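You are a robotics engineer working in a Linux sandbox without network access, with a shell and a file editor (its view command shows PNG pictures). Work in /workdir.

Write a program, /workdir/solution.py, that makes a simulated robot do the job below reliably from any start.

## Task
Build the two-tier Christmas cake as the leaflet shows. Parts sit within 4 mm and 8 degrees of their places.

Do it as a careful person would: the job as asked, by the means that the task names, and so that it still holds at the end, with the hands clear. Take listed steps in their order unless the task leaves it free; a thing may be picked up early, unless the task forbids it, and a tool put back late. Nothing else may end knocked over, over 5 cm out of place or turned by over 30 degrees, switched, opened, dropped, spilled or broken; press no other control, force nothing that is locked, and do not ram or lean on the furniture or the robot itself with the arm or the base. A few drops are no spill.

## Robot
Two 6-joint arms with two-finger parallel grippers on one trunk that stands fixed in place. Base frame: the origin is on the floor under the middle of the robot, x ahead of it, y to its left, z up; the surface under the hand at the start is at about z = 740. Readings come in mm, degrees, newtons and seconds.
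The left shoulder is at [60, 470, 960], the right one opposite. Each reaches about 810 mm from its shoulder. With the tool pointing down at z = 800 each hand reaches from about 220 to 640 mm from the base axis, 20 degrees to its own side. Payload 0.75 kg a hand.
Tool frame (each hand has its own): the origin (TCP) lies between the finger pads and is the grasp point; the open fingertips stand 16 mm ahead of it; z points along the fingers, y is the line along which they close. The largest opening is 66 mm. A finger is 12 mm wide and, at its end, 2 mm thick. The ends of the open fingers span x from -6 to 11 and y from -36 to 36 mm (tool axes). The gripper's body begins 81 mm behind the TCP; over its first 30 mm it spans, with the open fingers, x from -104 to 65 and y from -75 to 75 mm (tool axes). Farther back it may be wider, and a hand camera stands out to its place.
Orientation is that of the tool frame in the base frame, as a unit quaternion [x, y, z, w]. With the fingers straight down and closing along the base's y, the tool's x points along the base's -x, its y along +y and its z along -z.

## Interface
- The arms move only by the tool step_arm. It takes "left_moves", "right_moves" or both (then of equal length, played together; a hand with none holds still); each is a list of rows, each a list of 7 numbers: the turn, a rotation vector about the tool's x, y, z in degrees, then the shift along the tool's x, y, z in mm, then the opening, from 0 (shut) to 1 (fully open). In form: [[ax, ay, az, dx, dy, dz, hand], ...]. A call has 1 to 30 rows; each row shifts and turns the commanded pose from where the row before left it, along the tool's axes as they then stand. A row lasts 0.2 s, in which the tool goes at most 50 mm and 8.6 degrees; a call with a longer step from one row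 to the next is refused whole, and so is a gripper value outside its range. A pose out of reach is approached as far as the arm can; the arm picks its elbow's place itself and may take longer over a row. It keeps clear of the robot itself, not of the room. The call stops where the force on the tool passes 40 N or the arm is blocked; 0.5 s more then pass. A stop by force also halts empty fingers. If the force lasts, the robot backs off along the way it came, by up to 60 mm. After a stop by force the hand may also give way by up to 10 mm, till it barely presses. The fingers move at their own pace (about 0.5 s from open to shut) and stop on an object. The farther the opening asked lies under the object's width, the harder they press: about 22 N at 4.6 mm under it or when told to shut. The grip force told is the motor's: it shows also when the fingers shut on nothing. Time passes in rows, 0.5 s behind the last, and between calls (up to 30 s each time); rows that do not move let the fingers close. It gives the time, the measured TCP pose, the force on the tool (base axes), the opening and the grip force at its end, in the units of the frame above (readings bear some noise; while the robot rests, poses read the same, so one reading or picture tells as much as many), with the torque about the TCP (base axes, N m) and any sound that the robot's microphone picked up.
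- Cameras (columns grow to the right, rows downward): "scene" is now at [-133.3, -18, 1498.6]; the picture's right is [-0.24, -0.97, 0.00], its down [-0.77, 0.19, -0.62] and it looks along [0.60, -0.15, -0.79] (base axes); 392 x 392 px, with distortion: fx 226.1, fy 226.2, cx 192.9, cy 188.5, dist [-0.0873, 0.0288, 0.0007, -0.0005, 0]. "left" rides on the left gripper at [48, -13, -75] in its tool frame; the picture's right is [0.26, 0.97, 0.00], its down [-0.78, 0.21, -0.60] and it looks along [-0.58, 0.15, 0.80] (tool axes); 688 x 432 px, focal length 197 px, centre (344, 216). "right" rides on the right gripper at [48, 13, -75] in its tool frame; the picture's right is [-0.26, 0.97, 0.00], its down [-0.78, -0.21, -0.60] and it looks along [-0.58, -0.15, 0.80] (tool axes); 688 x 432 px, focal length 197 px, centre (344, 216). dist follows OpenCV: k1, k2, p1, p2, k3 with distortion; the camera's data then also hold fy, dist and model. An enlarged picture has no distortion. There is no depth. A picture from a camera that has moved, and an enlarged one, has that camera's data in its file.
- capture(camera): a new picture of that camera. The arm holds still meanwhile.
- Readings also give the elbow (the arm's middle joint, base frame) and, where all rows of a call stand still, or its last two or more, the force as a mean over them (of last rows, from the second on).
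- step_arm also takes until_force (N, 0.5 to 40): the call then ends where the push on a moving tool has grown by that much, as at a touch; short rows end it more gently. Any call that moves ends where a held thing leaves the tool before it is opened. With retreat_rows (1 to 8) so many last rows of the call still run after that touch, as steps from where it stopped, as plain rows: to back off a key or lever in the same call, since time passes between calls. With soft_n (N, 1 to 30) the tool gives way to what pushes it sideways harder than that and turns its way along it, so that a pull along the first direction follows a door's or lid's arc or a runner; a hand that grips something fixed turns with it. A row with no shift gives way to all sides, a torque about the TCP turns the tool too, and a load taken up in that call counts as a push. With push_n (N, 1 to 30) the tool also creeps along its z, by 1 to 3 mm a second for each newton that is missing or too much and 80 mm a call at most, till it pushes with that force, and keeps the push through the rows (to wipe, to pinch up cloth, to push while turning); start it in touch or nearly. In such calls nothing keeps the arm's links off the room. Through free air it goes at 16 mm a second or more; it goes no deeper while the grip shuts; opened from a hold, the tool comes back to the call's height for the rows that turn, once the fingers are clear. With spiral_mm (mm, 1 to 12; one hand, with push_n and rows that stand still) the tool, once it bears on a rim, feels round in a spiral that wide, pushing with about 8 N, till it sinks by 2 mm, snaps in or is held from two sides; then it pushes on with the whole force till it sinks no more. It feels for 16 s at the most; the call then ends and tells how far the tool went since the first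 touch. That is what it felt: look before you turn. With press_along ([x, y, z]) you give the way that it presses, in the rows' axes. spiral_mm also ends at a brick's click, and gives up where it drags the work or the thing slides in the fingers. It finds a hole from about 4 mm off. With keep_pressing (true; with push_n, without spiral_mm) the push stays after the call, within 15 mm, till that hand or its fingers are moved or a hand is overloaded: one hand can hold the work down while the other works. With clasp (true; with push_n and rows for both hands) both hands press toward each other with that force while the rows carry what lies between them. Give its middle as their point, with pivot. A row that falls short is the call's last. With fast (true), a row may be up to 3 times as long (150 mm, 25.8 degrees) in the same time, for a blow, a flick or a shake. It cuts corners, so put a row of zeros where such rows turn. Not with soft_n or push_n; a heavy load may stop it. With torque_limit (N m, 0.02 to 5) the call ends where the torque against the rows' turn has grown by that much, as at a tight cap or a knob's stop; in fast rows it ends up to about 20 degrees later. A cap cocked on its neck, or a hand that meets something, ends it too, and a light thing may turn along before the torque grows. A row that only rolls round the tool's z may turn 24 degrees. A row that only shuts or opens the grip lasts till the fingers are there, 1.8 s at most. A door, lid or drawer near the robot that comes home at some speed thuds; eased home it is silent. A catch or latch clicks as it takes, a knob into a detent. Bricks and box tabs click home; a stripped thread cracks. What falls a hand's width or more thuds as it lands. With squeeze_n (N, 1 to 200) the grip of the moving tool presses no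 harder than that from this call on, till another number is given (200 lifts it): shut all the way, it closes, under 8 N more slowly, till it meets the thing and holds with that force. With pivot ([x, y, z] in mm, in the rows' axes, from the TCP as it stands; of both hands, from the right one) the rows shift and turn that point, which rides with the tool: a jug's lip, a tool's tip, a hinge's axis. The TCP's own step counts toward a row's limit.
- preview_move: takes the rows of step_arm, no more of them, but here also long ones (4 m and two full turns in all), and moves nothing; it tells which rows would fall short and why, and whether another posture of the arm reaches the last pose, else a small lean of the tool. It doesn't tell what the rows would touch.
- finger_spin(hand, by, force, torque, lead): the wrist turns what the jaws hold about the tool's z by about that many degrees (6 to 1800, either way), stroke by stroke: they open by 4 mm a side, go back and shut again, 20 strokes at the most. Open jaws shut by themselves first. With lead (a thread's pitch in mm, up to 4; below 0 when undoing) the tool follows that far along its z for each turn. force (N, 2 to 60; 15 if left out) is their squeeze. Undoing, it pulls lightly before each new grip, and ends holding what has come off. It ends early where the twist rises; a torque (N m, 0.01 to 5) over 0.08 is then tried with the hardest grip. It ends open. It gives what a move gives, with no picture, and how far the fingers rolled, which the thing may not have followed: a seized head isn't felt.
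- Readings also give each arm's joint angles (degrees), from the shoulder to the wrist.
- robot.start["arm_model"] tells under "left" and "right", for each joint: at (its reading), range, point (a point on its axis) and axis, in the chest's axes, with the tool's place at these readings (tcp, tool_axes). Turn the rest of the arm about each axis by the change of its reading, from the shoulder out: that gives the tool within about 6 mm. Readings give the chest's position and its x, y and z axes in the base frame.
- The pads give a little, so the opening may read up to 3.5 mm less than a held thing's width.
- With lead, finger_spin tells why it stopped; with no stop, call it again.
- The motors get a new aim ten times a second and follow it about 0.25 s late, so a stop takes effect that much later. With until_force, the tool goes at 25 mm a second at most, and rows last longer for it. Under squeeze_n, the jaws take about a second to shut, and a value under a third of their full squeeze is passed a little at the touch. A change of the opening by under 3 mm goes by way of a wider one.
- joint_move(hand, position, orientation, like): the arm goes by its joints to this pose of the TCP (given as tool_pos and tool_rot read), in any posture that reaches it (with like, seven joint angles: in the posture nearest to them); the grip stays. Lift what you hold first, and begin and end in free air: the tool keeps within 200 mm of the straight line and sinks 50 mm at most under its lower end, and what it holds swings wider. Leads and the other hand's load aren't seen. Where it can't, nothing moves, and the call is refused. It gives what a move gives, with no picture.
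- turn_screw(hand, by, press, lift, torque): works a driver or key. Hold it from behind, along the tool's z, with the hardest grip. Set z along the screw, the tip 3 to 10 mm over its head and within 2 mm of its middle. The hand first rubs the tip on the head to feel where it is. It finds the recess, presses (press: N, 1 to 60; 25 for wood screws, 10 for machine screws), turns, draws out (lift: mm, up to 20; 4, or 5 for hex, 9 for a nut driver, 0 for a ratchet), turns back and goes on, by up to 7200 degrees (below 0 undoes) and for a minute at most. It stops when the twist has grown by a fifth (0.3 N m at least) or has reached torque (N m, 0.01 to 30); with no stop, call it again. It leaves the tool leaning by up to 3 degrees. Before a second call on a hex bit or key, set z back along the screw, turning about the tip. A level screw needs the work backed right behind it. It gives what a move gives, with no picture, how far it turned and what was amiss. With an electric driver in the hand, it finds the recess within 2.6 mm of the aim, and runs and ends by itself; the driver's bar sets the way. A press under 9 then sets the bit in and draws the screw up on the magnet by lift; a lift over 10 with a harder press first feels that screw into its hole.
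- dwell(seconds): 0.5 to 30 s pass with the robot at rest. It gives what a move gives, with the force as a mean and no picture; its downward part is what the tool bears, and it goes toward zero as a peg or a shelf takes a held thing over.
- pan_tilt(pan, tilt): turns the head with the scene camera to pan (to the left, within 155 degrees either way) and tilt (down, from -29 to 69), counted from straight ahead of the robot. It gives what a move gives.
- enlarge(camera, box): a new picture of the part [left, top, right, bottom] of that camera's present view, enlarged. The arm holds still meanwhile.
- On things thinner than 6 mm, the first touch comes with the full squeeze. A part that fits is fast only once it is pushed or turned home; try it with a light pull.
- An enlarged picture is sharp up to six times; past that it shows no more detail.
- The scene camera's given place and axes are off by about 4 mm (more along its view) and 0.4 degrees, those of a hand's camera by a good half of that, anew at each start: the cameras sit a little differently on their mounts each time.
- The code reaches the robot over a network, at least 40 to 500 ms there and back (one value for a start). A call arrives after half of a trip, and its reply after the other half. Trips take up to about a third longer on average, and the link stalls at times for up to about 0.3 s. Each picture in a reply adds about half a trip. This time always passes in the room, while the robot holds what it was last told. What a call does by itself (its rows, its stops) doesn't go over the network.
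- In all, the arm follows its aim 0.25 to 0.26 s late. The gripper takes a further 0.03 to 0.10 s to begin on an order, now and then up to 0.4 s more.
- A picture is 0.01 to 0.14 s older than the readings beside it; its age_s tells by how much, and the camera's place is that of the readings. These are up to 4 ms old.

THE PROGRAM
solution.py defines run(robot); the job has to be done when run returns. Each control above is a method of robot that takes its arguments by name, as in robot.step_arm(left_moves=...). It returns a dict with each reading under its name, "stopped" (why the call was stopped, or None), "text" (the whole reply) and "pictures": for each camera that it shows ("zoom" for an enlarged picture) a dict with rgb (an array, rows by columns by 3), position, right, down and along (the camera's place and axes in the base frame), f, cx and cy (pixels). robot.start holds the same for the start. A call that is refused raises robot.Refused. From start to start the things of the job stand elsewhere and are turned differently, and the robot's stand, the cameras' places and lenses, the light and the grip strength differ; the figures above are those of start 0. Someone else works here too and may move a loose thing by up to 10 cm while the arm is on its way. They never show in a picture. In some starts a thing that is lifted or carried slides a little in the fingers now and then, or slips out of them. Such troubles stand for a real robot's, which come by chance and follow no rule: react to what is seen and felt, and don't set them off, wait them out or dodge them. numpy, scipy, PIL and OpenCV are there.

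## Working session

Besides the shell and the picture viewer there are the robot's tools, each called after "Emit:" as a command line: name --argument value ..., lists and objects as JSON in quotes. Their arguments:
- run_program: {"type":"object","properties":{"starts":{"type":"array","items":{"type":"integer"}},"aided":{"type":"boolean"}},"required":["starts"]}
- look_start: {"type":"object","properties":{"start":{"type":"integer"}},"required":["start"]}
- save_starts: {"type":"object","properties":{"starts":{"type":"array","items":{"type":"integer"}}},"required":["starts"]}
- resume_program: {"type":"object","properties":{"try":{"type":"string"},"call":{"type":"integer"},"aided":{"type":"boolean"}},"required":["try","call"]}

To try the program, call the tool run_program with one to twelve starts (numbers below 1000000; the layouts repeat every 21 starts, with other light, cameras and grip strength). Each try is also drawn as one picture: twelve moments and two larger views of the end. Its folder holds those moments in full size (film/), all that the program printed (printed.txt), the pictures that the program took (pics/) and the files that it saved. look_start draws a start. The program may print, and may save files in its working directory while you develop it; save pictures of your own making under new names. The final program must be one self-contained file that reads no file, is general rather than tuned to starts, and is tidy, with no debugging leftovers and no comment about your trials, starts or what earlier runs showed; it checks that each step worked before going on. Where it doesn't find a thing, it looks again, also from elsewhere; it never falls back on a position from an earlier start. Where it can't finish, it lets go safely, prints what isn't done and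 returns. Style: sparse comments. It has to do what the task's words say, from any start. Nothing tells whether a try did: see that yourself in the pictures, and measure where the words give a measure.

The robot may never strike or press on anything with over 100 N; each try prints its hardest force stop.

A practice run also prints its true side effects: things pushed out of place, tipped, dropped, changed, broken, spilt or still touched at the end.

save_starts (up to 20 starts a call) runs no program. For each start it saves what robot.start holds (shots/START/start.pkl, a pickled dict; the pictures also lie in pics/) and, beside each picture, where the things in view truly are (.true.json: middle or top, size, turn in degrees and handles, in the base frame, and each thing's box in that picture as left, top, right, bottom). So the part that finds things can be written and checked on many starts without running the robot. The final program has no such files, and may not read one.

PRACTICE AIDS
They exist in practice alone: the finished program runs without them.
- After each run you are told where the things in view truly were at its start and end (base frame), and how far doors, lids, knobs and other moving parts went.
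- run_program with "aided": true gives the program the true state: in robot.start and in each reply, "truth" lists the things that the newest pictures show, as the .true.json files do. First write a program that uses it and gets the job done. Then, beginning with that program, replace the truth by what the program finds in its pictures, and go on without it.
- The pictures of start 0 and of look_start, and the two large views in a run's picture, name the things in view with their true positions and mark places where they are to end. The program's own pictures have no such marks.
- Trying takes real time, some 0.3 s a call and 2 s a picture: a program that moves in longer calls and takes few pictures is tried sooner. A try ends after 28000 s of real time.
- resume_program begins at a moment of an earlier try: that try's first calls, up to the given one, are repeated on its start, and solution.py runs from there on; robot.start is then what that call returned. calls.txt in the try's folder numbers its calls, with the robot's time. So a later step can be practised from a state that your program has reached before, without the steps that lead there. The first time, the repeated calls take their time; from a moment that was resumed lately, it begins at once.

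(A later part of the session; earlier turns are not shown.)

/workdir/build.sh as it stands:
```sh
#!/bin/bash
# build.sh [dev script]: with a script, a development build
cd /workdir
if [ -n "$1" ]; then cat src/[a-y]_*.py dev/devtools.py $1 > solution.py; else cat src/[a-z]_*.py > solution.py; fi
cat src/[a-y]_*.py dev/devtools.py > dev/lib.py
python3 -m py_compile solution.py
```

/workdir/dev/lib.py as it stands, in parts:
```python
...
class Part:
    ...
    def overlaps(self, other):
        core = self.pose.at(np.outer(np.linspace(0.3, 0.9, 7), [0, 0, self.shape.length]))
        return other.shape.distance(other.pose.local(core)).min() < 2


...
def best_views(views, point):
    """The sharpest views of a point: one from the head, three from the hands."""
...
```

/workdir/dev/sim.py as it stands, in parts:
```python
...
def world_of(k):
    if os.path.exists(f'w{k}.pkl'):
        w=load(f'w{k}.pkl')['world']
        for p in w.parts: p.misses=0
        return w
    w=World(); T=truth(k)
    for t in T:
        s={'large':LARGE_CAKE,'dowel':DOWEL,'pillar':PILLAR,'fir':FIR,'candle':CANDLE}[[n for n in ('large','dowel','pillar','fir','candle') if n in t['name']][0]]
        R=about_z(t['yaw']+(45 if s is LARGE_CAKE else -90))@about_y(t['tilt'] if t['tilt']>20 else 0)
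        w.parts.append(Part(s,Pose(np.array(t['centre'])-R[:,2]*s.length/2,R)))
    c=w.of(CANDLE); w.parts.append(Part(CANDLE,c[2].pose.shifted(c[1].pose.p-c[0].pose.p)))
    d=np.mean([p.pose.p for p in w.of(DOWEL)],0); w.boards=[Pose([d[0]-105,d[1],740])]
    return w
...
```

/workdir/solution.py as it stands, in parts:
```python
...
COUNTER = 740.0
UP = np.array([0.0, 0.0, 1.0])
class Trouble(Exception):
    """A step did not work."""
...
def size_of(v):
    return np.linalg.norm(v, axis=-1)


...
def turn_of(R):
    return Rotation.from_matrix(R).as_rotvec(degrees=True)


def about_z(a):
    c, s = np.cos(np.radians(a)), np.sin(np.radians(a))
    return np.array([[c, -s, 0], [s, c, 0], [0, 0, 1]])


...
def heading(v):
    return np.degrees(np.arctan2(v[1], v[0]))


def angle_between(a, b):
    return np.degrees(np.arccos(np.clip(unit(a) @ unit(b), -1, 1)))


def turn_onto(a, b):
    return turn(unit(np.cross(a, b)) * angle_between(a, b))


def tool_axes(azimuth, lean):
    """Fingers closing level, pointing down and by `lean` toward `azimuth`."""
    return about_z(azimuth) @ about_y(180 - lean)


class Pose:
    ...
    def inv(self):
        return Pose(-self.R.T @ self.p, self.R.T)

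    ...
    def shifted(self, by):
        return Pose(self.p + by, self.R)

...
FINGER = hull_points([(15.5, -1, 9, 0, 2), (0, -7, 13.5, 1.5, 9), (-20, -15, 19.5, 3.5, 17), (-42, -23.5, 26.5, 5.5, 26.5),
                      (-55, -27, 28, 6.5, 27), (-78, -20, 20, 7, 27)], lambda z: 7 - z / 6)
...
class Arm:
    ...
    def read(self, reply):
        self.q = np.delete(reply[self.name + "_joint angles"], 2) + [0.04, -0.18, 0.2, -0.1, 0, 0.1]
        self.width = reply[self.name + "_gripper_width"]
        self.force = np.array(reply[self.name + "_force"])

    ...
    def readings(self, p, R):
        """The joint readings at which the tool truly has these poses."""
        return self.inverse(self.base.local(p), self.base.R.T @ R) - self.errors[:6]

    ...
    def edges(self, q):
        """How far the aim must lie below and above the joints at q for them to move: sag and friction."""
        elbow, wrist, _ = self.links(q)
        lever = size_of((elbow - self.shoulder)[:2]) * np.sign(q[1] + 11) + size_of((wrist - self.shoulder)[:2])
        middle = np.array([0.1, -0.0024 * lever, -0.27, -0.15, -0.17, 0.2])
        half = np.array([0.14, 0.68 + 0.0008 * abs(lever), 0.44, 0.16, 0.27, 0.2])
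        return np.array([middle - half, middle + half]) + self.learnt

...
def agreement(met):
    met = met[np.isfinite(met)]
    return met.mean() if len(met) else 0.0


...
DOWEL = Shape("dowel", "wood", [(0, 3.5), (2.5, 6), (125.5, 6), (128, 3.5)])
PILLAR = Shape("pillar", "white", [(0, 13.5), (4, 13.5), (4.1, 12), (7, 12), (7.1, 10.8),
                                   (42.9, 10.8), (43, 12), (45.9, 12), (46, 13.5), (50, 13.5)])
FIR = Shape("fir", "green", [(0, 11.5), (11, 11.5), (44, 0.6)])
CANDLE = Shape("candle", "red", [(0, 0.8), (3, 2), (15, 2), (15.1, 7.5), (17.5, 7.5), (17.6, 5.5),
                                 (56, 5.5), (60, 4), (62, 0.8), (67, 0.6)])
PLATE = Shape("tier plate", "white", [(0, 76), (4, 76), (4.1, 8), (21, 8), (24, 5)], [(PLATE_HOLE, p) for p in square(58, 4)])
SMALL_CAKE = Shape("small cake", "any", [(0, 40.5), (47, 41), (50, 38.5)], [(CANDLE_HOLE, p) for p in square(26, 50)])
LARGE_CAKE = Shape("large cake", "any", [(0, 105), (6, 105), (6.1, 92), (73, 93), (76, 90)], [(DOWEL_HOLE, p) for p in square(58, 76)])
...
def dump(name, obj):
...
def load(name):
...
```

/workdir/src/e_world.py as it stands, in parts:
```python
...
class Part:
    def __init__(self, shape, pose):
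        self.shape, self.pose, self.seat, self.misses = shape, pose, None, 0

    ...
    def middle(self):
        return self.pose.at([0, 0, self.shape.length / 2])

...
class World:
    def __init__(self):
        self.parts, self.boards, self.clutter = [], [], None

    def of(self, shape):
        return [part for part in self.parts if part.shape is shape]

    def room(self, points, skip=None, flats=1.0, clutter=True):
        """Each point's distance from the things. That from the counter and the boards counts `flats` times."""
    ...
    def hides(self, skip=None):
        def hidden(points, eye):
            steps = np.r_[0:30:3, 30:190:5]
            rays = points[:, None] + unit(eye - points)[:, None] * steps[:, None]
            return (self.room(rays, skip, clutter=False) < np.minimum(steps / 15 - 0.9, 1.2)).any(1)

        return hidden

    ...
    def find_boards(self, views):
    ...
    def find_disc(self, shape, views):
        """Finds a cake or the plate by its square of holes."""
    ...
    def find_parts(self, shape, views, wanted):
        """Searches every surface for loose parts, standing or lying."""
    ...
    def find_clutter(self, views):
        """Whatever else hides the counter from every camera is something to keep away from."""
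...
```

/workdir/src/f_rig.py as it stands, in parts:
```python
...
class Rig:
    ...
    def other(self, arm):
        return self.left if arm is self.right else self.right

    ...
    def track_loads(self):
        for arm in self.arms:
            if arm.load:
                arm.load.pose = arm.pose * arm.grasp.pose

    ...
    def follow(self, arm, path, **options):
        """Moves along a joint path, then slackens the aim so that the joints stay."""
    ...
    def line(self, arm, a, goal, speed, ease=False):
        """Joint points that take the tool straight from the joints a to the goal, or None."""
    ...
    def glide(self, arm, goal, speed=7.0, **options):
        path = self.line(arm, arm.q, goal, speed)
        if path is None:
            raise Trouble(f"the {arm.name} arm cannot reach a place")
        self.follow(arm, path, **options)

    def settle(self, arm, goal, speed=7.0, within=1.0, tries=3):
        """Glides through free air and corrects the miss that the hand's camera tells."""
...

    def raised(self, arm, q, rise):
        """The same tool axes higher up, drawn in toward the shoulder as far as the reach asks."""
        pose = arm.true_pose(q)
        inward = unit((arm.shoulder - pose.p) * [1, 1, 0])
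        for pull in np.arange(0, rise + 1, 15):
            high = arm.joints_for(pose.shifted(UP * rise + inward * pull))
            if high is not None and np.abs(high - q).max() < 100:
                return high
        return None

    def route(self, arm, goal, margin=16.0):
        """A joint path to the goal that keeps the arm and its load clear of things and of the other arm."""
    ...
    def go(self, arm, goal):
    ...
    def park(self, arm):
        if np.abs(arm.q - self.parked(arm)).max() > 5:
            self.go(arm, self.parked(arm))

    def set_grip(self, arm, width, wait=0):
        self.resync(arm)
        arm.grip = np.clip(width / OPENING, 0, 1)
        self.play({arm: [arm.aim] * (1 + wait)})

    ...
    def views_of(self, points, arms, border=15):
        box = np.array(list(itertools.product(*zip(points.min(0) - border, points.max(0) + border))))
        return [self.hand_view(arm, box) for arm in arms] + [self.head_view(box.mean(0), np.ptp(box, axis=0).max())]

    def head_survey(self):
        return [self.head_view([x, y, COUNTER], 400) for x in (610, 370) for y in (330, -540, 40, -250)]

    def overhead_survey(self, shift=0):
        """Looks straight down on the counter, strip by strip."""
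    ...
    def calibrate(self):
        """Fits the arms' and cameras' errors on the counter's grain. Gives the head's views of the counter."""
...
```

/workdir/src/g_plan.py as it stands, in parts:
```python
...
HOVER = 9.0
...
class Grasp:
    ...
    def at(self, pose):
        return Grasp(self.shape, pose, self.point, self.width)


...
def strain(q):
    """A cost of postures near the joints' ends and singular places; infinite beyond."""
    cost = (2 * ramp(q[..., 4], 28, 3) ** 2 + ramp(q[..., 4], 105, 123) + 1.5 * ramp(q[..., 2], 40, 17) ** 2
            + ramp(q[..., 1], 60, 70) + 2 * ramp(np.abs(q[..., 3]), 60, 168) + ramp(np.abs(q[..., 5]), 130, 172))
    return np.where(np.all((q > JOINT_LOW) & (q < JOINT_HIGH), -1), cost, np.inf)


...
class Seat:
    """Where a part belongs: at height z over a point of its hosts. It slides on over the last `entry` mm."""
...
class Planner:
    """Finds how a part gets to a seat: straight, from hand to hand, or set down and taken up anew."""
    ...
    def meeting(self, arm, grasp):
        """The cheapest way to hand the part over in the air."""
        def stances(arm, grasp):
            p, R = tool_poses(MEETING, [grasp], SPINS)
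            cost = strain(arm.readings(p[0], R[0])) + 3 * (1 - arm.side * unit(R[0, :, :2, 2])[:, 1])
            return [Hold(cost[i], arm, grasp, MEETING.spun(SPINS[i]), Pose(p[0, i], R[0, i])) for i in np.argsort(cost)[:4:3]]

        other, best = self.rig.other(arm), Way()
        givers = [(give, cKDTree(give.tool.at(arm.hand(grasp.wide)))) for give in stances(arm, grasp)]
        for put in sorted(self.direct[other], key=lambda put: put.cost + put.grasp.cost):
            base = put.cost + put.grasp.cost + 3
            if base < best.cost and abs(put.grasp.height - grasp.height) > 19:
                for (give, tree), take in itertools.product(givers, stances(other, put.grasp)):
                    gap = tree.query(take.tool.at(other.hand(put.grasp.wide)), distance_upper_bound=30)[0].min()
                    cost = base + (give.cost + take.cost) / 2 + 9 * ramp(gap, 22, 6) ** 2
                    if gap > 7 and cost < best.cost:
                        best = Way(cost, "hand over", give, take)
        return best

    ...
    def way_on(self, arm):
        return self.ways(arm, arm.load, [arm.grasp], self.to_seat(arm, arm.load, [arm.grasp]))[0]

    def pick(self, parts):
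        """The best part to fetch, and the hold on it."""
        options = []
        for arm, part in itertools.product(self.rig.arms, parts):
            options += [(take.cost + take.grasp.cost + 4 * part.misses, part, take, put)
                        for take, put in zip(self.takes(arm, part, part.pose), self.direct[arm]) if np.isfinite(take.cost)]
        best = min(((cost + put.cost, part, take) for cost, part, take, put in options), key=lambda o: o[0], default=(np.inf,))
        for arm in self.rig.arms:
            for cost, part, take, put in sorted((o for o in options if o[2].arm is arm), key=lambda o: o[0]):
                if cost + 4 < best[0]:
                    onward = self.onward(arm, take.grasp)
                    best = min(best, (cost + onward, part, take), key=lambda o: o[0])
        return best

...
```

```bash
cd /workdir; python3 - <<'E'
s=open('src/g_plan.py').read()
s=s.replace("options += [(take.cost + take.grasp.cost + 4 * part.misses, part, take, put)",
"missed = [grasp for place, grasp in self.world.misses if size_of(place - part.middle) < 15]\n            options += [(take.cost + take.grasp.cost + 3 * len(missed) + 5 * missed.count(take.grasp), part, take, put)")
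s=s.replace("key=lambda o: o[0], default=(np.inf,))","key=lambda o: o[0],\n                   default=(np.inf, None, None))")
s+='''

def viewpoints(world, arm, holder, tools, target):
    """Joint angles from which an arm sees the target well while the holder works at these tool poses."""
    busy = cKDTree(np.concatenate([holder.body(q) for q in map(holder.joints_for, tools) if q is not None] + [holder.body(holder.q)]))
    options = []
    for azimuth, elevation, distance in itertools.product(range(0, 360, 12), (22, 34, 48), (200, 260, 330)):
        R, sight = tool_axes(azimuth, 79 - elevation), tool_axes(azimuth, 90 - elevation)[:, 2]
        eye = target - sight * distance
        q = arm.readings(eye - R @ arm.mount.p, R)
        options.append((strain(q) + distance / 90 + elevation / 30 + 4 * (1 - abs(R[:, 0] @ tools[0].R[:, 1]) / size_of(R[:2, 0])), q, eye))
    found = []
    for cost, q, eye in sorted(options, key=lambda option: option[0]):
        if len(found) == 25 or not np.isfinite(cost):
            break
        body = arm.body(q)
        if world.room(body).min() > 22 and busy.query(body, distance_upper_bound=50)[0].min() > 38:
            found.append((cost + 6 * world.hides(holder.load)(target + np.outer([4, 10, 18, 26], UP), eye).mean(), q))
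    return [q for _, q in sorted(found, key=lambda option: option[0])]
'''
open('src/g_plan.py','w').write(s)
s=open('src/e_world.py').read()
s=s.replace("self.shape, self.pose, self.seat, self.misses = shape, pose, None, 0","self.shape, self.pose, self.seat = shape, pose, None")
s=s.replace("self.parts, self.boards, self.clutter = [], [], None","self.parts, self.boards, self.clutter, self.misses = [], [], None, []")
open('src/e_world.py','w').write(s)
s=open('src/f_rig.py').read()
s=s.replace('''    def raised(self, arm, q, rise):''','''    def rise(self, arm, height, speed=7.0):
        """Straight up, as far as the arm reaches."""
        for height in np.arange(height, 4, -8):
            path = self.line(arm, arm.q, arm.pose.shifted(UP * height), speed)
            if path:
                return self.follow(arm, path)

    def raised(self, arm, q, rise):''')
open('src/f_rig.py','w').write(s)
s=open('dev/sim.py').read()
s=s.replace("for p in w.parts: p.misses=0","w.misses=[]")
open('dev/sim.py','w').write(s)
E
cat > src/h_work.py <<'E'


# ---------------------------------------------------------------- handling parts

class Lost(Trouble):
    """A thing is not where it was thought to be."""


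class Worker:
    def __init__(self, rig):
        self.rig, self.world = rig, rig.world

    def refit(self, part, views, doubt):
        """Measures a resting part anew; what is built on the large cake goes with it. Tells whether it was seen."""
        pose, met = fit_pose(part.shape, part.pose, views, doubt, hidden=self.world.hides(part))
        if agreement(met) < 0.42:
            return False
        motion = pose * part.pose.inv()
        for moved in self.world.parts:
            if moved is part or (part.shape is LARGE_CAKE and moved.seat):
                moved.pose = motion * moved.pose
        return True

    def check(self, part, views):
        sway = 2.5 if part.shape is CANDLE else 0.7 if part.shape is DOWEL else 0.2
        yaw = 2 if part.shape.marks or part.tilt > 30 else 0.05
        if not self.refit(part, views, [2, 2, 1.5 if part.seat else 0.4, sway, sway, yaw]):
            raise Lost(f"a {part.shape.name} is not where it was")

    def check_load(self, arm, views):
        """Measures how the part sits in the fingers."""
        part, tool, fits = arm.load, arm.pose, []
        if arm.width < 3:
            raise Lost(f"the {part.shape.name} is not in the fingers")
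        for doubt in ([2.5, 0.7, 2.5, 2, 4, 2], [7, 1, 7, 4, 18, 4]):
            pose, met = fit_pose(part.shape, part.pose, views, doubt, tool.R, tool.at(arm.grasp.point), self.world.hides(part))
            fits.append((agreement(met) - 0.08 * len(fits), pose))
            if agreement(met) > 0.6:
                break
        quality, pose = max(fits, key=lambda fit: fit[0])
        if quality > 0.35:
            part.pose, arm.grasp = pose, arm.grasp.at(tool.inv() * pose)
        return quality > 0.35

    def grip(self, part, hold, look):
        """Brings the fingers round the part, which `look` measures anew on the way, and shuts them."""
        rig, arm, grasp = self.rig, hold.arm, hold.grasp
        offset, planned = part.pose.inv() * hold.tool, part.middle
        rig.set_grip(arm, grasp.wide)
        rig.go(arm, hold.tool * Pose(grasp.way[0]))
        look()
        if size_of(part.middle - planned) > 7:
            raise Trouble(f"the {part.shape.name} has moved")
        if size_of(arm.pose.p - (part.pose * offset).at(grasp.way[0])) > 2.5:
            rig.settle(arm, part.pose * offset * Pose(grasp.way[0]), within=2, tries=2)
        for way in grasp.way[1:]:
            rig.settle(arm, part.pose * offset * Pose(way), within=2, tries=2)
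            look()
        for _ in range(1 if part.shape is SMALL_CAKE else 3):
            rig.settle(arm, part.pose * offset, tries=1)
            look()
            if size_of(arm.pose.p - (part.pose * offset).p) < 1.6:
                break
        rig.set_grip(arm, 0, wait=2)
        if not -7 < arm.width - grasp.width < 7:
            rig.set_grip(arm, grasp.wide)
            rig.glide(arm, arm.pose * Pose(grasp.way[0]))
            raise Lost(f"the fingers missed the {part.shape.name}")

    def lift(self, arm):
        """Up until the load is free of whatever it stood in."""
        skin = arm.load.skin
        height = next((h for h in range(15, 110, 5) if self.world.room(skin + UP * h, arm.load, clutter=False).min() > 1), 15)
        self.rig.rise(arm, height + 13, 6)

    def take(self, part, hold):
        rig, arm = self.rig, hold.arm
        rig.park(rig.other(arm))
        self.world.misses.append((part.middle, hold.grasp))
        self.grip(part, hold, lambda: self.check(part, rig.views_of(part.skin, [arm])))
        arm.load, arm.grasp = part, hold.grasp
        rig.track_loads()
        self.lift(arm)
        self.check_load(arm, rig.views_of(part.skin, [arm]))
        self.world.misses.pop()

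    def hand_over(self, give, take):
        rig, giver, taker, part = self.rig, give.arm, take.arm, give.arm.load
        planned = giver.grasp
        rig.park(taker)
        rig.go(giver, give.tool)
        self.check_load(giver, rig.views_of(part.skin, [giver]))
        if self.slipped(giver, planned):
            return
        take = take._replace(tool=part.pose * give.pose.inv() * take.tool)
        self.grip(part, take, lambda: self.check_load(giver, rig.views_of(part.skin, rig.arms)))
        giver.load, taker.load, taker.grasp = None, part, take.grasp
        rig.set_grip(giver, giver.grasp.wide, wait=1)
        rig.glide(giver, giver.pose * Pose(giver.grasp.way[0] * 1.3))
        self.check_load(taker, rig.views_of(part.skin, rig.arms))

    @staticmethod
    def slipped(arm, planned):
        now = arm.grasp
        return abs(now.height - planned.height) > 6 or angle_between(now.pose.axis, planned.pose.axis) > 9

    def watch(self, holder, tools, target):
        """Brings the free hand's camera to bear on the target. Gives the arms that see it."""
        arm = self.rig.other(holder)
        for q in viewpoints(self.world, arm, holder, tools, target)[:4]:
            path = self.rig.route(arm, q)
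            if path:
                arm.grip = 1.0
                self.rig.follow(arm, path)
                return [holder, arm]
        return [holder]

    def put(self, hold, seat=None):
        """Lowers the load onto its seat, or onto a free place, and leaves it there."""
        rig, arm, part, planned = self.rig, hold.arm, hold.arm.load, hold.arm.grasp
        entry, hosts = (seat.entry, seat.hosts) if seat else (0, [])
        drop = hold.pose.p[2] - seat.z if seat else 0

        def place():
            return seat.pose if seat else hold.pose

        def tool_at(height):
            R = turn_onto(part.pose.axis, place().axis) @ part.pose.R
            if part.shape.marks:
                R = about_z((heading(place().R[:, 0]) - heading(R[:, 0]) + 45) % 90 - 45) @ R
            return Pose(place().p + UP * height, R) * arm.grasp.pose.inv()

        def look():
            views = rig.views_of(np.concatenate([thing.skin for thing in [part] + hosts]), eyes, 8)
            seen = self.check_load(arm, views)
            for host in hosts:
                self.check(host, views)
            if not seen:
                raise Trouble(f"the {part.shape.name} cannot be made out in the fingers")
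            return part.pose.p - place().p

        rig.park(rig.other(arm))
        rig.go(arm, hold.tool.shifted(UP * (entry + HOVER + 5 - drop)))
        eyes = self.watch(arm, [hold.tool, hold.tool.shifted(UP * 60), hold.tool.shifted(UP * 110)], place().p + UP * entry)
        off = look()
        for _ in range(3):
            for _ in range(4):
                if self.slipped(arm, planned):
                    return
                rig.settle(arm, tool_at(entry + HOVER / 2), 5, within=0.8, tries=2)
                off = look()
                if size_of(off[:2]) < 1.0 and size_of(turn_of(tool_at(0).R @ arm.pose.R.T)) < 1.5:
                    break
            if not seat:
                break
            rig.glide(arm, tool_at(max(entry - 9, drop)), 3)
            off = look()
            if off[2] < max(entry - 4, drop + 1.5) and size_of(off[:2]) < 2.5 and not self.slipped(arm, planned):
                break
            rig.rise(arm, entry + HOVER - off[2] + 2, 4)
            look()
        else:
            raise Trouble(f"the {part.shape.name} does not go on")
        depth = drop - 1.0
        for _ in range(4):
            rig.glide(arm, tool_at(depth), 4)
            off = look()
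            if off[2] < drop + 1.2:
                break
            depth -= min(2 * (off[2] - drop) + 1, 9)
        self.release(arm)
        self.confirm(part, seat, rig.views_of(part.skin, eyes, 20))

    def release(self, arm):
        rig, part, grasp = self.rig, arm.load, arm.grasp
        arm.load = None
        arm.aim = arm.q + arm.edges(arm.q).mean(0) if not arm.in_step else arm.aim
        rig.follow(arm, [arm.q])
        rig.set_grip(arm, grasp.loose, wait=1)
        if grasp.way_out[0].any():
            rig.glide(arm, arm.pose * Pose(grasp.way_out[0]), 4)
        rig.rise(arm, part.skin[:, 2].max() - arm.pose.at(FINGER)[:, 2].min() + 12)

    def confirm(self, part, seat, views):
        """Looks whether the part that was let go stands as it should."""
        if not self.refit(part, views, [2, 2, 3, 3, 3, 2 if part.shape.marks else 0.05]):
            raise Lost(f"the {part.shape.name} did not stay where it was put")
        if seat:
            off = part.pose.p - seat.pose.p
            if size_of(off[:2]) > 3.5 or abs(off[2]) > 3 or part.tilt > 6.5:
                raise Trouble(f"the {part.shape.name} is not home")
            part.seat, seat.part = seat, part
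E
cat > src/y_job.py <<'E'


# ---------------------------------------------------------------- the job

CAKE_TOP = COUNTER + 76
DOWEL_DEPTH = 63
COUNTS = {PLATE: 1, SMALL_CAKE: 1, DOWEL: 4, CANDLE: 4, FIR: 4, PILLAR: 4}


class Job:
    def __init__(self, robot):
        self.world = World()
        self.rig = Rig(robot, self.world)
        self.worker = Worker(self.rig)
        self.surveys = 0

    def loose(self, shape):
        return [part for part in self.world.of(shape) if part.seat is None]

    def holder(self):
        return next((arm for arm in self.rig.arms if arm.load), None)

    def survey(self, views=None):
        """Finds everything anew."""
        world, rig = self.world, self.rig
        for arm in rig.arms:
            rig.park(arm)
            arm.grip = 1.0
        views = (views or rig.head_survey()) + rig.overhead_survey(25 * (self.surveys % 3))
        self.surveys += 1
        world.parts = [part for part in world.parts if part.seat or part.shape is LARGE_CAKE]
        if len(world.boards) < 2:
            world.find_boards(views)
        if not world.parts:
            world.find_disc(LARGE_CAKE, views)
        for shape, count in COUNTS.items():
            missing = count - len(world.of(shape))
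            if missing and shape.marks:
                world.find_disc(shape, views)
            elif missing:
                world.find_parts(shape, views, missing)
        world.find_clutter(views)

    def advance(self, seat):
        """Takes a part one leg farther on its way to the seat."""
        planner, arm = Planner(self.rig, seat), self.holder()
        if arm is None:
            cost, part, hold = planner.pick(self.loose(seat.shape))
            if not np.isfinite(cost):
                raise Lost(f"no {seat.shape.name} can be reached")
            return self.worker.take(part, hold)
        way = planner.way_on(arm)
        if not np.isfinite(way.cost):
            raise Trouble(f"no way to bring the {seat.shape.name} to its place")
        if way.kind == "hand over":
            return self.worker.hand_over(way.hold, way.taker)
        return self.worker.put(way.hold, seat if way.kind == "seat" else None)

    def recover(self, trouble):
        for arm in self.rig.arms:
            if arm.load and arm.width < 3:
                self.world.parts.remove(arm.load)
                arm.load = None
            elif arm.load:
                self.worker.lift(arm)
        if self.holder() is None:
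            self.survey()

    def fill(self, seats):
        """Fills the seats, those far from the right shoulder first, and gives their parts."""
        for seat in sorted(seats, key=lambda seat: -size_of(seat.pose.p - self.rig.right.shoulder)):
            troubles = 0
            for _ in range(30):
                try:
                    self.advance(seat)
                except Trouble as trouble:
                    print(f"trying again: {trouble}")
                    troubles += 1
                    if troubles > 1:
                        raise
                    self.recover(trouble)
                if seat.part:
                    break
        return [seat.part for seat in seats]

    def build(self):
        self.survey(self.rig.calibrate())
        cake, = self.world.of(LARGE_CAKE)
        tip = CAKE_TOP - DOWEL_DEPTH + DOWEL.length
        plate_top = CAKE_TOP + PILLAR.length + 4
        dowels = self.fill([Seat(DOWEL, [cake], hole.p, CAKE_TOP - DOWEL_DEPTH, DOWEL_DEPTH) for _, hole in LARGE_CAKE.marks])
        self.fill([Seat(PILLAR, [dowel], UP * DOWEL.length, CAKE_TOP, tip - CAKE_TOP) for dowel in dowels])
        plate, = self.fill([Seat(PLATE, dowels, UP * DOWEL.length, plate_top - 4, tip - plate_top + 4)])
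        small, = self.fill([Seat(SMALL_CAKE, [plate], UP * PLATE.length, plate_top, PLATE.length - 4)])
        self.fill([Seat(FIR, [dowel], UP * DOWEL.length, plate_top, tip - plate_top) for dowel in dowels])
        self.fill([Seat(CANDLE, [small], hole.p, plate_top + SMALL_CAKE.length - 15, 15) for _, hole in SMALL_CAKE.marks])
E
cat > dev/log.py <<'E'


LOG=dict(n=0,robot=None,clock=0,strips=[])
def say(*a): print('[%4.0f]'%LOG['clock'],*a,flush=True)
_note=Rig.note
def note(self,reply):
    LOG['clock']=reply.get('clock',LOG['clock'])
    if reply.get('stopped'): say('STOPPED',reply['stopped'])
    odd=[k+': '+str(reply[k])[:80] for k in reply if any(w in k for w in ('sound','reach','heard','short'))and reply[k]]
    if odd: say('ODD',odd)
    return _note(self,reply)
Rig.note=note
_fit=fit_pose
def packed(v):
    o=object.__new__(View); o.__dict__.update(v.__dict__); o.rgb=cv2.imencode('.jpg',v.rgb,[1,93])[1]; o.open=cv2.imencode('.png',v.open)[1]; return o
def fit_pose(shape,pose,views,doubt,axes=np.eye(3),pivot=None,hidden=None):
    out,met=_fit(shape,pose,views,doubt,axes,pivot,hidden)
    if LOG.get('on'):
        LOG['n']+=1; n=LOG['n']
        say('   fit %d %s%s'%(n,shape.name,' (held)' if pivot is not None else ''),out.p.round(1),'d',(out.p-pose.p).round(1),'rot',turn_of(out.R@pose.R.T).round(1),'tilt %.1f'%angle_between(out.axis,UP),'met',met)
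        first=getattr(views[0],'first',None)
        if first is None: views[0].first=n
        w=LOG['world']
        dump('fit_%03d.pkl'%n,dict(shape=shape,pose=pose,out=out,doubt=doubt,axes=axes,pivot=pivot,met=met,views=first or [packed(v) for v in views],
             parts=[(p.shape,p.pose) for p in w.parts if p.pose is not pose],boards=w.boards))
    return out,met
def traced(cls,name,text,after=None):
    f=getattr(cls,name)
    def g(self,*a,**k):
        if text: say(name,text(self,*a,**k))
        r=f(self,*a,**k)
        if after: say(' ',name,after(self,r,*a,**k))
        return r
    setattr(cls,name,g)
def hd(h):
    ax=h.grasp.pose.axis
    return '%s h%.0f lean%.0f az%.0f c%.1f at %s'%(h.arm.name,h.grasp.height,np.degrees(np.arctan2(-ax[0],-ax[2])),heading(h.tool.axis),h.cost,h.pose.p.round())
traced(Worker,'take',lambda s,p,h:p.shape.name+' tilt %.0f '%p.tilt+hd(h))
traced(Worker,'put',lambda s,h,seat=None:('SEAT ' if seat else 'rest ')+hd(h))
traced(Worker,'hand_over',lambda s,a,b:hd(a)+' -> '+hd(b))
traced(Worker,'confirm',None,lambda s,r,p,seat,v:'%s off %s tilt %.1f'%(p.shape.name,(p.pose.p-seat.pose.p).round(1) if seat else '',p.tilt))
traced(Worker,'watch',None,lambda s,r,*a:len(r))
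traced(Rig,'set_grip',None,lambda s,r,arm,w,**k:'%s %.0f -> %.1f'%(arm.name,w,arm.width))
traced(Rig,'glide',None,lambda s,r,arm,goal,*a,**k:'%s miss %s force %s'%(arm.name,(arm.pose.p-goal.p).round(1),arm.force))
_survey=Job.survey
def survey(self,*a):
    LOG['on']=False; LOG['world']=self.world; _survey(self,*a); LOG['on']=True
    say('survey',[(p.shape.name,p.middle.round().astype(int).tolist(),round(p.tilt)) for p in self.world.parts if not p.seat])
    dump('world_%d.pkl'%self.surveys,dict(world=self.world,arms=self.rig.arms))
Job.survey=survey
E
cat dev/log.py > dev/t7.py; cat >> dev/t7.py <<'E'
def run(robot):
    job=Job(robot)
    try: job.build()
    except Trouble as t: say('GAVE UP',t)
    say('end',[(p.shape.name,p.middle.round(1).tolist()) for p in job.world.parts if p.seat or p.shape is LARGE_CAKE])
E
./build.sh dev/t7.py; python3 -m pyflakes solution.py 2>/dev/null | head; python3 -c "import solution"
```

```text
(no output)
```

Emit:
run_program --starts '[0,13]'

```text
start 0: the program ran to its end; ended at 447 s after 232 calls; force stops 0; side effects: tier dowel2 is still touched; picture: runs/016_start0/film.png
truly, at the start (base frame, mm): large iced cake middle [486.0, -165.0, 778.0], turned -93.0 degrees; cake dowel middle [550.0, 158.0, 807.0], turned -90.0 degrees; cake pillar middle [633.0, 94.0, 765.0], turned -99.0 degrees; sugar fir middle [269.0, 214.0, 762.0], turned 161.0 degrees; cake candle middle [338.0, 158.0, 776.0], turned -90.0 degrees; cake dowel middle [550.0, 106.0, 807.0], turned -90.0 degrees; cake pillar middle [359.0, 238.0, 752.0], turned -10.0 degrees; sugar fir middle [511.0, 239.0, 748.0], turned 45.0 degrees; cake candle middle [338.0, 106.0, 776.0], turned -90.0 degrees; cake dowel middle [550.0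, 54.0, 807.0], turned -90.0 degrees; cake pillar middle [620.0, 178.0, 765.0], turned 33.0 degrees; sugar fir middle [598.0, 224.0, 762.0], turned -168.0 degrees; cake candle middle [340.0, 56.0, 776.0], turned -90.0 degrees; cake dowel middle [550.0, 2.0, 807.0], turned -90.0 degrees; cake pillar middle [491.0, 95.0, 783.0], turned -172.0 degrees; sugar fir middle [557.0, 215.0, 762.0], turned -169.0 degrees
truly, at the end (base frame, mm): large iced cake middle [487.0, -165.0, 778.0], turned -94.0 degrees; cake dowel middle [550.0, 158.0, 807.0], turned -90.0 degrees; cake pillar middle [633.0, 94.0, 765.0], turned -99.0 degrees; sugar fir middle [269.0, 214.0, 762.0], turned 161.0 degrees; cake candle middle [338.0, 158.0, 776.0], turned -90.0 degrees; cake dowel middle [550.0, 106.0, 807.0], turned -90.0 degrees; cake pillar middle [359.0, 238.0, 752.0], turned -10.0 degrees; sugar fir middle [511.0, 239.0, 748.0], turned 45.0 degrees; cake candle middle [338.0, 106.0, 776.0], turned -90.0 degrees; cake dowel middle [529.0, -118.0, 901.0], turned -87.0 degrees; cake pillar middle [620.0, 178.0, 765.0], turned 33.0 degrees; sugar fir middle [598.0, 224.0, 762.0], turned -168.0 degrees; cake candle middle [340.0, 56.0, 776.0], turned -90.0 degrees; cake dowel middle [531.0, -127.0, 822.0], turned -40.0 degrees; cake pillar middle [491.0, 95.0, 783.0], turned -172.0 degrees; sugar fir middle [557.0, 215.0, 762.0], turned -169.0 degrees
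 fit 30 dowel (held) [ 524.4 -110.8  832. ] d [4.4 9.7 0.9] rot [ 4.8 -2.2  0.1] tilt 5.5 met [0.95 0.81 0.97]
[ 371]    fit 31 large cake [ 480.1 -163.1  740. ] d [-0.5 -0.   0.2] rot [ 0.   0.  -0.1] tilt 0.0 met [0.42 0.71 0.67]
[ 376]   glide right miss [-4.8  5.3  1.7] force [-6.2 -2.4 -2.8]
[ 379]   glide right miss [-4.3  5.7  2. ] force [ 4.1  6.7 -0.1]
[ 379]    fit 32 dowel (held) [ 522.5 -113.5  822.3] d [4.2 4.3 0. ] rot [ 2.1 -2.   0.1] tilt 3.3 met [0.9  0.87 0.96]
[ 379]    fit 33 large cake [ 480.2 -163.   740.2] d [0.1 0.2 0.2] rot [0. 0. 0.] tilt 0.0 met [0.34 0.73 0.68]
[ 385]   glide right miss [-4.7  4.9  3.1] force [-4.2 -0.3 -1.6]
[ 389]   glide right miss [-4.5  6.   1.8] force [4.1 5.9 2.2]
[ 389]    fit 34 dowel (held) [ 523.3 -113.3  823. ] d [4.1 4.  0. ] rot [ 2.  -2.1  0.1] tilt 3.5 met [0.91 0.82 0.97]
[ 389]    fit 35 large cake [ 480.1 -163.   740.3] d [-0.  0.  0.] rot [ 0.  0. -0.] tilt 0.0 met [0.47 0.75 0.68]
[ 389] put SEAT right h120 lean18 az36 c0.2 at [ 524. -125.  753.]
[ 408]   watch 2
[ 408]    fit 36 dowel (held) [ 523.1 -113.8  833.8] d [5.7 4.8 0.3] rot [ 2.3 -2.7  0.1] tilt 3.9 met [0.9  0.78 0.97]
[ 408]    fit 37 large cake [ 479.8 -163.   740.2] d [-0.3 -0.1 -0.1] rot [0. 0. 0.] tilt 0.0 met [0.45 0.68 0.7 ]
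[ 412]   glide right miss [-4.4  5.7  3.9] force [-1.3  1.6 -1.4]
[ 416]   glide right miss [-5.5  4.9  2. ] force [-10.7  -4.4  -5.3]
[ 416]    fit 38 dowel (held) [ 522.8 -113.5  823.2] d [5.5 5.5 0.1] rot [ 2.7 -2.6  0.1] tilt 3.9 met [0.86 0.89 0.94]
[ 416]    fit 39 large cake [ 480.1 -163.   740.1] d [ 0.3  0.  -0.1] rot [-0.   0.  -0.1] tilt 0.1 met [0.44 0.7  0.67]
[ 422]   glide right miss [-5.7  4.7  6.5] force [-11.8  -6.5  -5.2]
[ 425]   glide right miss [-3.9  6.1  4.6] force [-2.1  1.2 -1.5]
[ 425]    fit 40 dowel (held) [ 525.4 -113.3  825.3] d [5.6 4.4 0.2] rot [ 2.2 -2.9 -0. ] tilt 4.1 met [0.85 0.81 0.97]
[ 425]    fit 41 large cake [ 480.3 -163.1  740. ] d [ 0.1 -0.1 -0.1] rot [ 0. -0.  0.] tilt 0.1 met [0.51 0.7  0.68]
[ 425] put SEAT right h119 lean7 az38 c0.2 at [ 524. -125.  753.]
[ 445]   watch 2
[ 445]    fit 42 dowel (held) [ 526.1 -112.4  837.6] d [6.2 6.9 0.9] rot [ 3.6 -3.2  0. ] tilt 5.4 met [0.82 0.82 0.97]
[ 445]    fit 43 large cake [ 480.1 -163.2  740. ] d [-0.2 -0.1  0. ] rot [ 0. -0.  0.] tilt 0.1 met [0.6  0.67 0.68]
trying again: the right arm cannot reach a place
[ 445] GAVE UP the right arm cannot reach a place
[ 445] end [('large cake', [480.1, -163.2, 778.0])]

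start 13: the program ran to its end; ended at 334 s after 266 calls; force stops 0; side effects: tier dowel2 is still touched; picture: runs/016_start13/film.png
truly, at the start (base frame, mm): large iced cake middle [541.0, -180.0, 778.0], turned -89.0 degrees; cake dowel middle [600.0, 158.0, 807.0], turned -90.0 degrees; cake pillar middle [406.0, 211.0, 765.0], turned -157.0 degrees; sugar fir middle [658.0, 31.0, 762.0], turned 4.0 degrees; cake candle middle [388.0, 158.0, 776.0], turned -90.0 degrees; cake dowel middle [600.0, 106.0, 807.0], turned -90.0 degrees; cake pillar middle [313.0, -31.0, 751.0], turned -87.0 degrees; sugar fir middle [466.0, 236.0, 762.0], turned 169.0 degrees; cake candle middle [388.0, 106.0, 776.0], turned -90.0 degrees; cake dowel middle [600.0, 54.0, 807.0], turned -90.0 degrees; cake pillar middle [648.0, 217.0, 752.0], turned -35.0 degrees; sugar fir middle [612.0, 256.0, 762.0], turned -103.0 degrees; cake candle middle [390.0, 56.0, 776.0], turned -90.0 degrees; cake dowel middle [600.0, 2.0, 807.0], turned -90.0 degrees; cake pillar middle [392.0, -264.0, 765.0], turned -173.0 degrees; sugar fir middle [558.0, 90.0, 780.0], turned -74.0 degrees
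truly, at the end (base frame, mm): large iced cake middle [543.0, -179.0, 778.0], turned -89.0 degrees; cake dowel middle [600.0, 158.0, 807.0], turned -90.0 degrees; cake pillar middle [406.0, 211.0, 765.0], turned -157.0 degrees; sugar fir middle [658.0, 31.0, 762.0], turned 4.0 degrees; cake candle middle [388.0, 158.0, 776.0], turned -90.0 degrees; cake dowel middle [600.0, 106.0, 807.0], turned -90.0 degrees; cake pillar middle [313.0, -31.0, 751.0], turned -87.0 degrees; sugar fir middle [466.0, 236.0, 762.0], turned 169.0 degrees; cake candle middle [388.0, 106.0, 776.0], turned -90.0 degrees; cake dowel middle [592.0, -141.0, 896.0], turned -171.0 degrees; cake pillar middle [648.0, 217.0, 752.0], turned -35.0 degrees; sugar fir middle [612.0, 256.0, 762.0], turned -103.0 degrees; cake candle middle [390.0, 56.0, 776.0], turned -90.0 degrees; cake dowel middle [584.0, -138.0, 820.0], turned -167.0 degrees; cake pillar middle [392.0, -264.0, 765.0], turned -173.0 degrees; sugar fir middle [558.0, 90.0, 780.0], turned -74.0 degrees
  0. ] rot [-0. -0. -0.] tilt 0.3 met [0.92 0.62 0.71]
[ 313]   glide right miss [ 0.1  1.  -1.2] force [9.  7.2 0.3]
[ 314]   glide right miss [1.  0.5 0.3] force [-4.3 -5.6 -2.1]
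[ 314]    fit 48 dowel (held) [ 584.  -138.4  822.6] d [-2.6 -2.4 -0.1] rot [-1.1  1.5  0.1] tilt 1.6 met [0.69 0.51 0.57]
[ 314]    fit 49 dowel (held) [ 583.9 -138.4  822.6] d [-2.7 -2.5 -0.1] rot [-1.1  1.6  0.2] tilt 1.7 met [0.71 0.51 0.56]
[ 314]    fit 50 large cake [ 544.7 -179.2  739.4] d [-0.1  0.   0. ] rot [-0.  0.  0.] tilt 0.3 met [0.9  0.64 0.71]
[ 317]   glide right miss [0.6 2.3 1.2] force [ 3.4  3.5 -1.2]
[ 318]   glide right miss [0.9 0.7 3. ] force [-1.9 -1.9 -1.5]
[ 318]    fit 51 dowel (held) [ 585.6 -138.4  822.5] d [-1.  -2.2 -0.6] rot [-1.1  0.5  0.1] tilt 1.0 met [0.69 0.58 0.53]
[ 318]    fit 52 large cake [ 544.7 -179.2  739.4] d [ 0.  0. -0.] rot [ 0. -0.  0.] tilt 0.3 met [0.92 0.62 0.7 ]
[ 321]   glide right miss [ 0.9 -0.6  4.9] force [2.2 2.7 0.6]
[ 321]    fit 53 dowel (held) [ 584.8 -138.4  812.9] d [-2.4 -1.   0.9] rot [-1. -0. -0.] tilt 1.0 met [0.69 0.61 0.64]
[ 321]    fit 54 large cake [ 544.8 -179.2  739.4] d [0.1 0.  0. ] rot [ 0. -0.  0.] tilt 0.3 met [0.86 0.63 0.7 ]
[ 324]    fit 55 dowel (held) [ 586.8 -138.4  824.9] d [ 3.1 -1.6 -2.1] rot [-0.4 -0.1 -0. ] tilt 1.2 met [0.67 0.56 0.64]
[ 324]    fit 56 large cake [ 544.5 -179.1  739.5] d [-0.3  0.1  0.1] rot [ 0.  0. -0.] tilt 0.4 met [0.9  0.59 0.68]
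[ 326]   glide right miss [-0.7 -0.5  2.9] force [ 0.7  0.4 -0.3]
[ 327]   glide right miss [-0.9 -1.3  1.3] force [-4.2 -6.7 -1.4]
[ 327]    fit 57 dowel (held) [ 584.9 -138.2  822.3] d [ 1.1  0.3 -0.2] rot [-0.1 -0.8  0. ] tilt 0.7 met [0.67 0.59 0.7 ]
[ 327]    fit 58 large cake [ 544.6 -179.1  739.5] d [ 0.1 -0.1  0. ] rot [-0. -0. -0.] tilt 0.3 met [0.94 0.62 0.7 ]
[ 331]   glide right miss [ 0.8 -2.8  4.4] force [-2.  -2.8  1.4]
[ 331]    fit 59 dowel (held) [ 585.2 -137.2  812.5] d [-1.   3.6  1.6] rot [ 1.3 -0.2  0.2] tilt 1.2 met [0.68 0.62 0.7 ]
[ 331]    fit 60 large cake [ 544.6 -179.1  739.5] d [-0.  0.  0.] rot [ 0.  0. -0.] tilt 0.4 met [0.87 0.6  0.7 ]
[ 333]    fit 61 dowel (held) [ 586.3 -138.1  827.7] d [ 1.2 -2.2 -1.3] rot [-0.7  0.4 -0. ] tilt 0.9 met [0.67 0.55 0.7 ]
[ 333]    fit 62 large cake [ 544.3 -179.   739.6] d [-0.3  0.1  0.1] rot [-0.   0.   0.1] tilt 0.4 met [0.93 0.62 0.72]
trying again: the dowel does not go on
[ 333] GAVE UP the dowel does not go on
[ 333] end [('large cake', [544.4, -179.2, 777.6])]
```

```bash
cd /workdir; sed -n 1,48p runs/016_start0/printed.txt | cut -c1-175; grep -n "trying\|confirm\|survey" runs/016_start13/printed.txt | cut -c1-200
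```

```text
calibrated on 16 pictures, misfit 0.18 px
[ 102] survey [('large cake', [480, -163, 778], 0), ('tier plate', [412, -545, 770], 0), ('small cake', [297, -125, 765], 0), ('dowel', [544, 107, 807], 0), ('dowel', [544, 16
[ 102] take dowel tilt 0 right h90 lean45 az10 c0.0 at [544.   3. 743.]
[ 124]   set_grip right 26 -> 26.0
[ 133]    fit 1 dowel [543.6   4.  743. ] d [-0.2  0.6 -0. ] rot [ 0. -0. -0.] tilt 0.1 met [0.84  nan]
[ 136]   glide right miss [-2.2  2.3  1.1] force [ 5.5  9.2 -1.2]
[ 138]   glide right miss [-1.3  0.1  0.5] force [-2.4 -4.7 -1.2]
[ 142]   glide right miss [-0.1 -0.4  0.7] force [-3.2 -5.3 -0.5]
[ 142]    fit 2 dowel [543.2   4.1 743.3] d [-0.4  0.1  0.2] rot [-0.  -0.1 -0. ] tilt 0.1 met [0.9 nan]
[ 145]   set_grip right 0 -> 10.8
[ 148]    fit 3 dowel (held) [543.    5.6 773.2] d [0.2 0.  0.2] rot [-0.1  0.2  0. ] tilt 0.6 met [0.84  nan]
[ 148] put SEAT right h90 lean45 az72 c0.0 at [ 523. -125.  753.]
[ 168]   watch 2
[ 168]    fit 4 dowel (held) [ 522.  -126.6  828.8] d [-0.3 -0.4 -0.2] rot [ 0.3 -0.   0. ] tilt 0.2 met [0.88 0.89 0.97]
[ 168]    fit 5 large cake [ 479.8 -163.3  740. ] d [0.  0.2 0.1] rot [-0.  0. -0.] tilt 0.0 met [0.45 0.8  0.74]
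[ 172]   glide right miss [-1.4  0.3 -3.2] force [3.  1.8 0. ]
[ 174]   glide right miss [ 0.  -1.8 -1.5] force [-0.5 -0.8 -1.4]
[ 174]    fit 6 dowel (held) [ 523.  -127.2  819.2] d [0.  0.1 0. ] rot [-0.  0.  0.] tilt 0.4 met [0.88 0.9  0.96]
[ 174]    fit 7 large cake [ 480.  -163.3  739.9] d [ 0.1 -0.  -0. ] rot [-0. -0. -0.] tilt 0.0 met [0.78 0.77 0.72]
[ 179]   glide right miss [-0.6  0.7 -0.5] force [3.6 2.4 0.4]
[ 179]    fit 8 dowel (held) [ 524.  -124.9  820.6] d [-0.1 -0.1 -0.1] rot [ 0.  0. -0.] tilt 0.4 met [0.88 0.88 0.97]
[ 179]    fit 9 large cake [ 479.9 -163.4  739.9] d [-0.1 -0.  -0. ] rot [-0.  0.  0.] tilt 0.1 met [0.64 0.77 0.73]
[ 184]   glide right miss [-1.  -1.2 -0.8] force [-4.2 -1.6 -1.8]
[ 184]    fit 10 dowel (held) [ 523.2 -124.   806.5] d [1.5 1.8 0.1] rot [ 0.9 -0.8 -0. ] tilt 1.1 met [0.86 0.88 0.94]
[ 184]    fit 11 large cake [ 480.  -163.4  739.9] d [ 0.1 -0.1 -0.1] rot [-0.   0.  -0.1] tilt 0.1 met [0.49 0.74 0.7 ]
[ 190]   glide right miss [ 0.5 -0.4  4.2] force [-6.5 -3.7  1. ]
[ 190]    fit 12 dowel (held) [ 523.1 -124.9  756.4] d [0.  0.2 0. ] rot [ 0.3 -0.1 -0. ] tilt 0.2 met [0.89 0.84 0.8 ]
[ 190]    fit 13 large cake [ 479.9 -163.4  739.9] d [-0.1 -0.   0.1] rot [-0.  -0.   0.1] tilt 0.1 met [0.9  0.8  0.66]
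[ 195]   glide right miss [ 1.8  1.  12. ] force [-2.5 -1.8  8.1]
[ 195]    fit 14 dowel (held) [ 523.  -125.1  756. ] d [-2.3 -2.6  0.2] rot [-1.6  1.4 -0. ] tilt 1.3 met [0.91 0.89 0.95]
[ 195]    fit 15 large cake [ 480.2 -163.6  739.7] d [ 0.2 -0.2 -0.2] rot [-0.  -0.  -0.2] tilt 0.1 met [0.89 0.8  0.67]
[ 199]   glide right miss [ 1.3  2.8 15. ] force [-5.5 -4.5  8.8]
[ 199]    fit 16 dowel (held) [ 523.1 -124.9  756. ] d [-3.4 -4.3  3.3] rot [-1.9  1.9 -0. ] tilt 1.3 met [0.96 0.94 0.95]
[ 199]    fit 17 large cake [ 480.3 -163.3  739.8] d [0.1 0.3 0.1] rot [ 0.  -0.   0.2] tilt 0.1 met [0.95 0.81 0.66]
[ 204]   glide right miss [ 2.4  4.3 17.1] force [-3.9 -3.7  8.6]
[ 204]    fit 18 dowel (held) [ 523.8 -124.2  755.7] d [-4.  -5.1  8.6] rot [-1.4  2.2  0.1] tilt 1.0 met [0.97 0.89 0.96]
[ 204]    fit 19 large cake [ 480.6 -163.2  739.7] d [ 0.3  0.1 -0.1] rot [ 0. -0. -0.] tilt 0.1 met [0.89 0.81 0.65]
[ 210]   set_grip right 18 -> 17.6
[ 213]    fit 20 dowel [ 523.3 -124.9  756.3] d [-0.5 -0.7  0.6] rot [ 0.3 -0.9  0. ] tilt 0.1 met [0.94 0.95 0.92]
trying again: the dowel is not home
[ 265] survey [('large cake', [481, -163, 778], 0), ('tier plate', [412, -545, 770], 0), ('small cake', [297, -125, 765], 0), ('dowel', [544, 55, 807], 0), ('dowel', [544, 159
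[ 265] take dowel tilt 0 right h117 lean45 az60 c0.0 at [544.  55. 743.]
[ 296]   set_grip right 26 -> 26.1
[ 305]    fit 21 dowel [543.2  55.5 743.4] d [-0.6  0.1  0.3] rot [0.1 0.  0. ] tilt 0.1 met [0.87 0.78]
[ 308]   glide right miss [-1.3  1.9 -0.4] force [4.7 5.3 0.3]
[ 311]   glide right miss [-0.1  1.2  2.2] force [-0.2  0.7 -1.1]
[ 311]    fit 22 dowel [543.   55.5 743.4] d [-0.2  0.   0. ] rot [ 0.  -0.1 -0. ] tilt 0.2 met [0.91 0.67]
[ 314]   glide right miss [-0.4 -1.4 -3. ] force [-7.2 -7.7 -1.7]
2:[  78] survey [('large cake', [543, -181, 778], 0), ('tier plate', [528, -474, 770], 0), ('small cake', [370, -158, 765], 0), ('dowel', [603, 105, 807], 0), ('dowel', [603, 157, 807], 0), ('dowel', 
49:trying again: the dowel is not home
50:[ 199] survey [('large cake', [545, -180, 777], 0), ('tier plate', [528, -474, 770], 0), ('small cake', [370, -157, 765], 0), ('dowel', [602, 53, 807], 0), ('dowel', [602, 105, 807], 0), ('dowel', 
117:trying again: the dowel does not go on
```

```bash
cd /workdir; python3 - <<'E'
s=open('src/y_job.py').read()
s=s.replace("DOWEL_DEPTH = 63","DOWEL_DEPTH = 60")
s=s.replace('''        world.parts = [part for part in world.parts if part.seat or part.shape is LARGE_CAKE]
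''','''        for part in list(world.parts):
            if not self.worker.refit(part, best_views(views, part.middle), doubt_of(part), 0.5) and not (part.seat or part.shape is LARGE_CAKE):
                world.parts.remove(part)
''')
s=s.replace("cost, part, hold = planner.pick(self.loose(seat.shape))","""parts, place = self.loose(seat.shape), Part(seat.shape, seat.pose)
            cost, part, hold = planner.pick([part for part in parts if part.overlaps(place)] or parts)""")
s=s.replace("troubles > 1","troubles > 2")
open('src/y_job.py','w').write(s)
s=open('src/h_work.py').read()
s=s.replace("def refit(self, part, views, doubt):","def refit(self, part, views, doubt, least=0.42):").replace("if agreement(met) < 0.42:","if agreement(met) < least:")
a=s.index("        sway = 2.5 if part.shape is CANDLE"); b=s.index('            raise Lost(f"a {part.shape.name} is not where')
s=s[:a]+"        if not self.refit(part, views, doubt_of(part)):\n"+s[b:]
s=s.replace('''class Worker:''','''def doubt_of(part):
    """How far a resting part may be off in each of its shifts and turns."""
    sway = {CANDLE: 2.5, DOWEL: 0.7}.get(part.shape, 0.1)
    return [2, 2, 1.0 if part.seat else 0.2, sway, sway, 2 if part.shape.marks or part.tilt > 30 else 0.05]


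class Worker:''')
open('src/h_work.py','w').write(s)
s=open('dev/log.py').read()
s=s.replace("def say(*a): print('[%4.0f]'%LOG['clock'],*a,flush=True)","""_print=print
def say(*a):
    with open('log.txt','a') as f: _print('[%4.0f]'%LOG['clock'],*a,file=f)
def print(*a):
    say(*a); _print('[%4.0f]'%LOG['clock'],*a)""")
open('dev/log.py','w').write(s)
E
cat > dev/main.py <<'E'
def run(robot):
    job=Job(robot)
    try: job.build()
    except Trouble as t: print('GAVE UP',t)
    print('seated',sum(bool(p.seat) for p in job.world.parts))
    say('end',[(p.shape.name,p.middle.round(1).tolist()) for p in job.world.parts if p.seat or p.shape is LARGE_CAKE])
E
cat > mk.sh <<'E'
#!/bin/bash
cd /workdir; cat dev/log.py dev/main.py > dev/t7.py; ./build.sh dev/t7.py; python3 -c "import solution"
E
chmod +x mk.sh; ./mk.sh; du -sh runs; df -h /workdir | tail -1
```

```text
889M	runs
/dev/vda        252G  2.4G   79G   3% /
```

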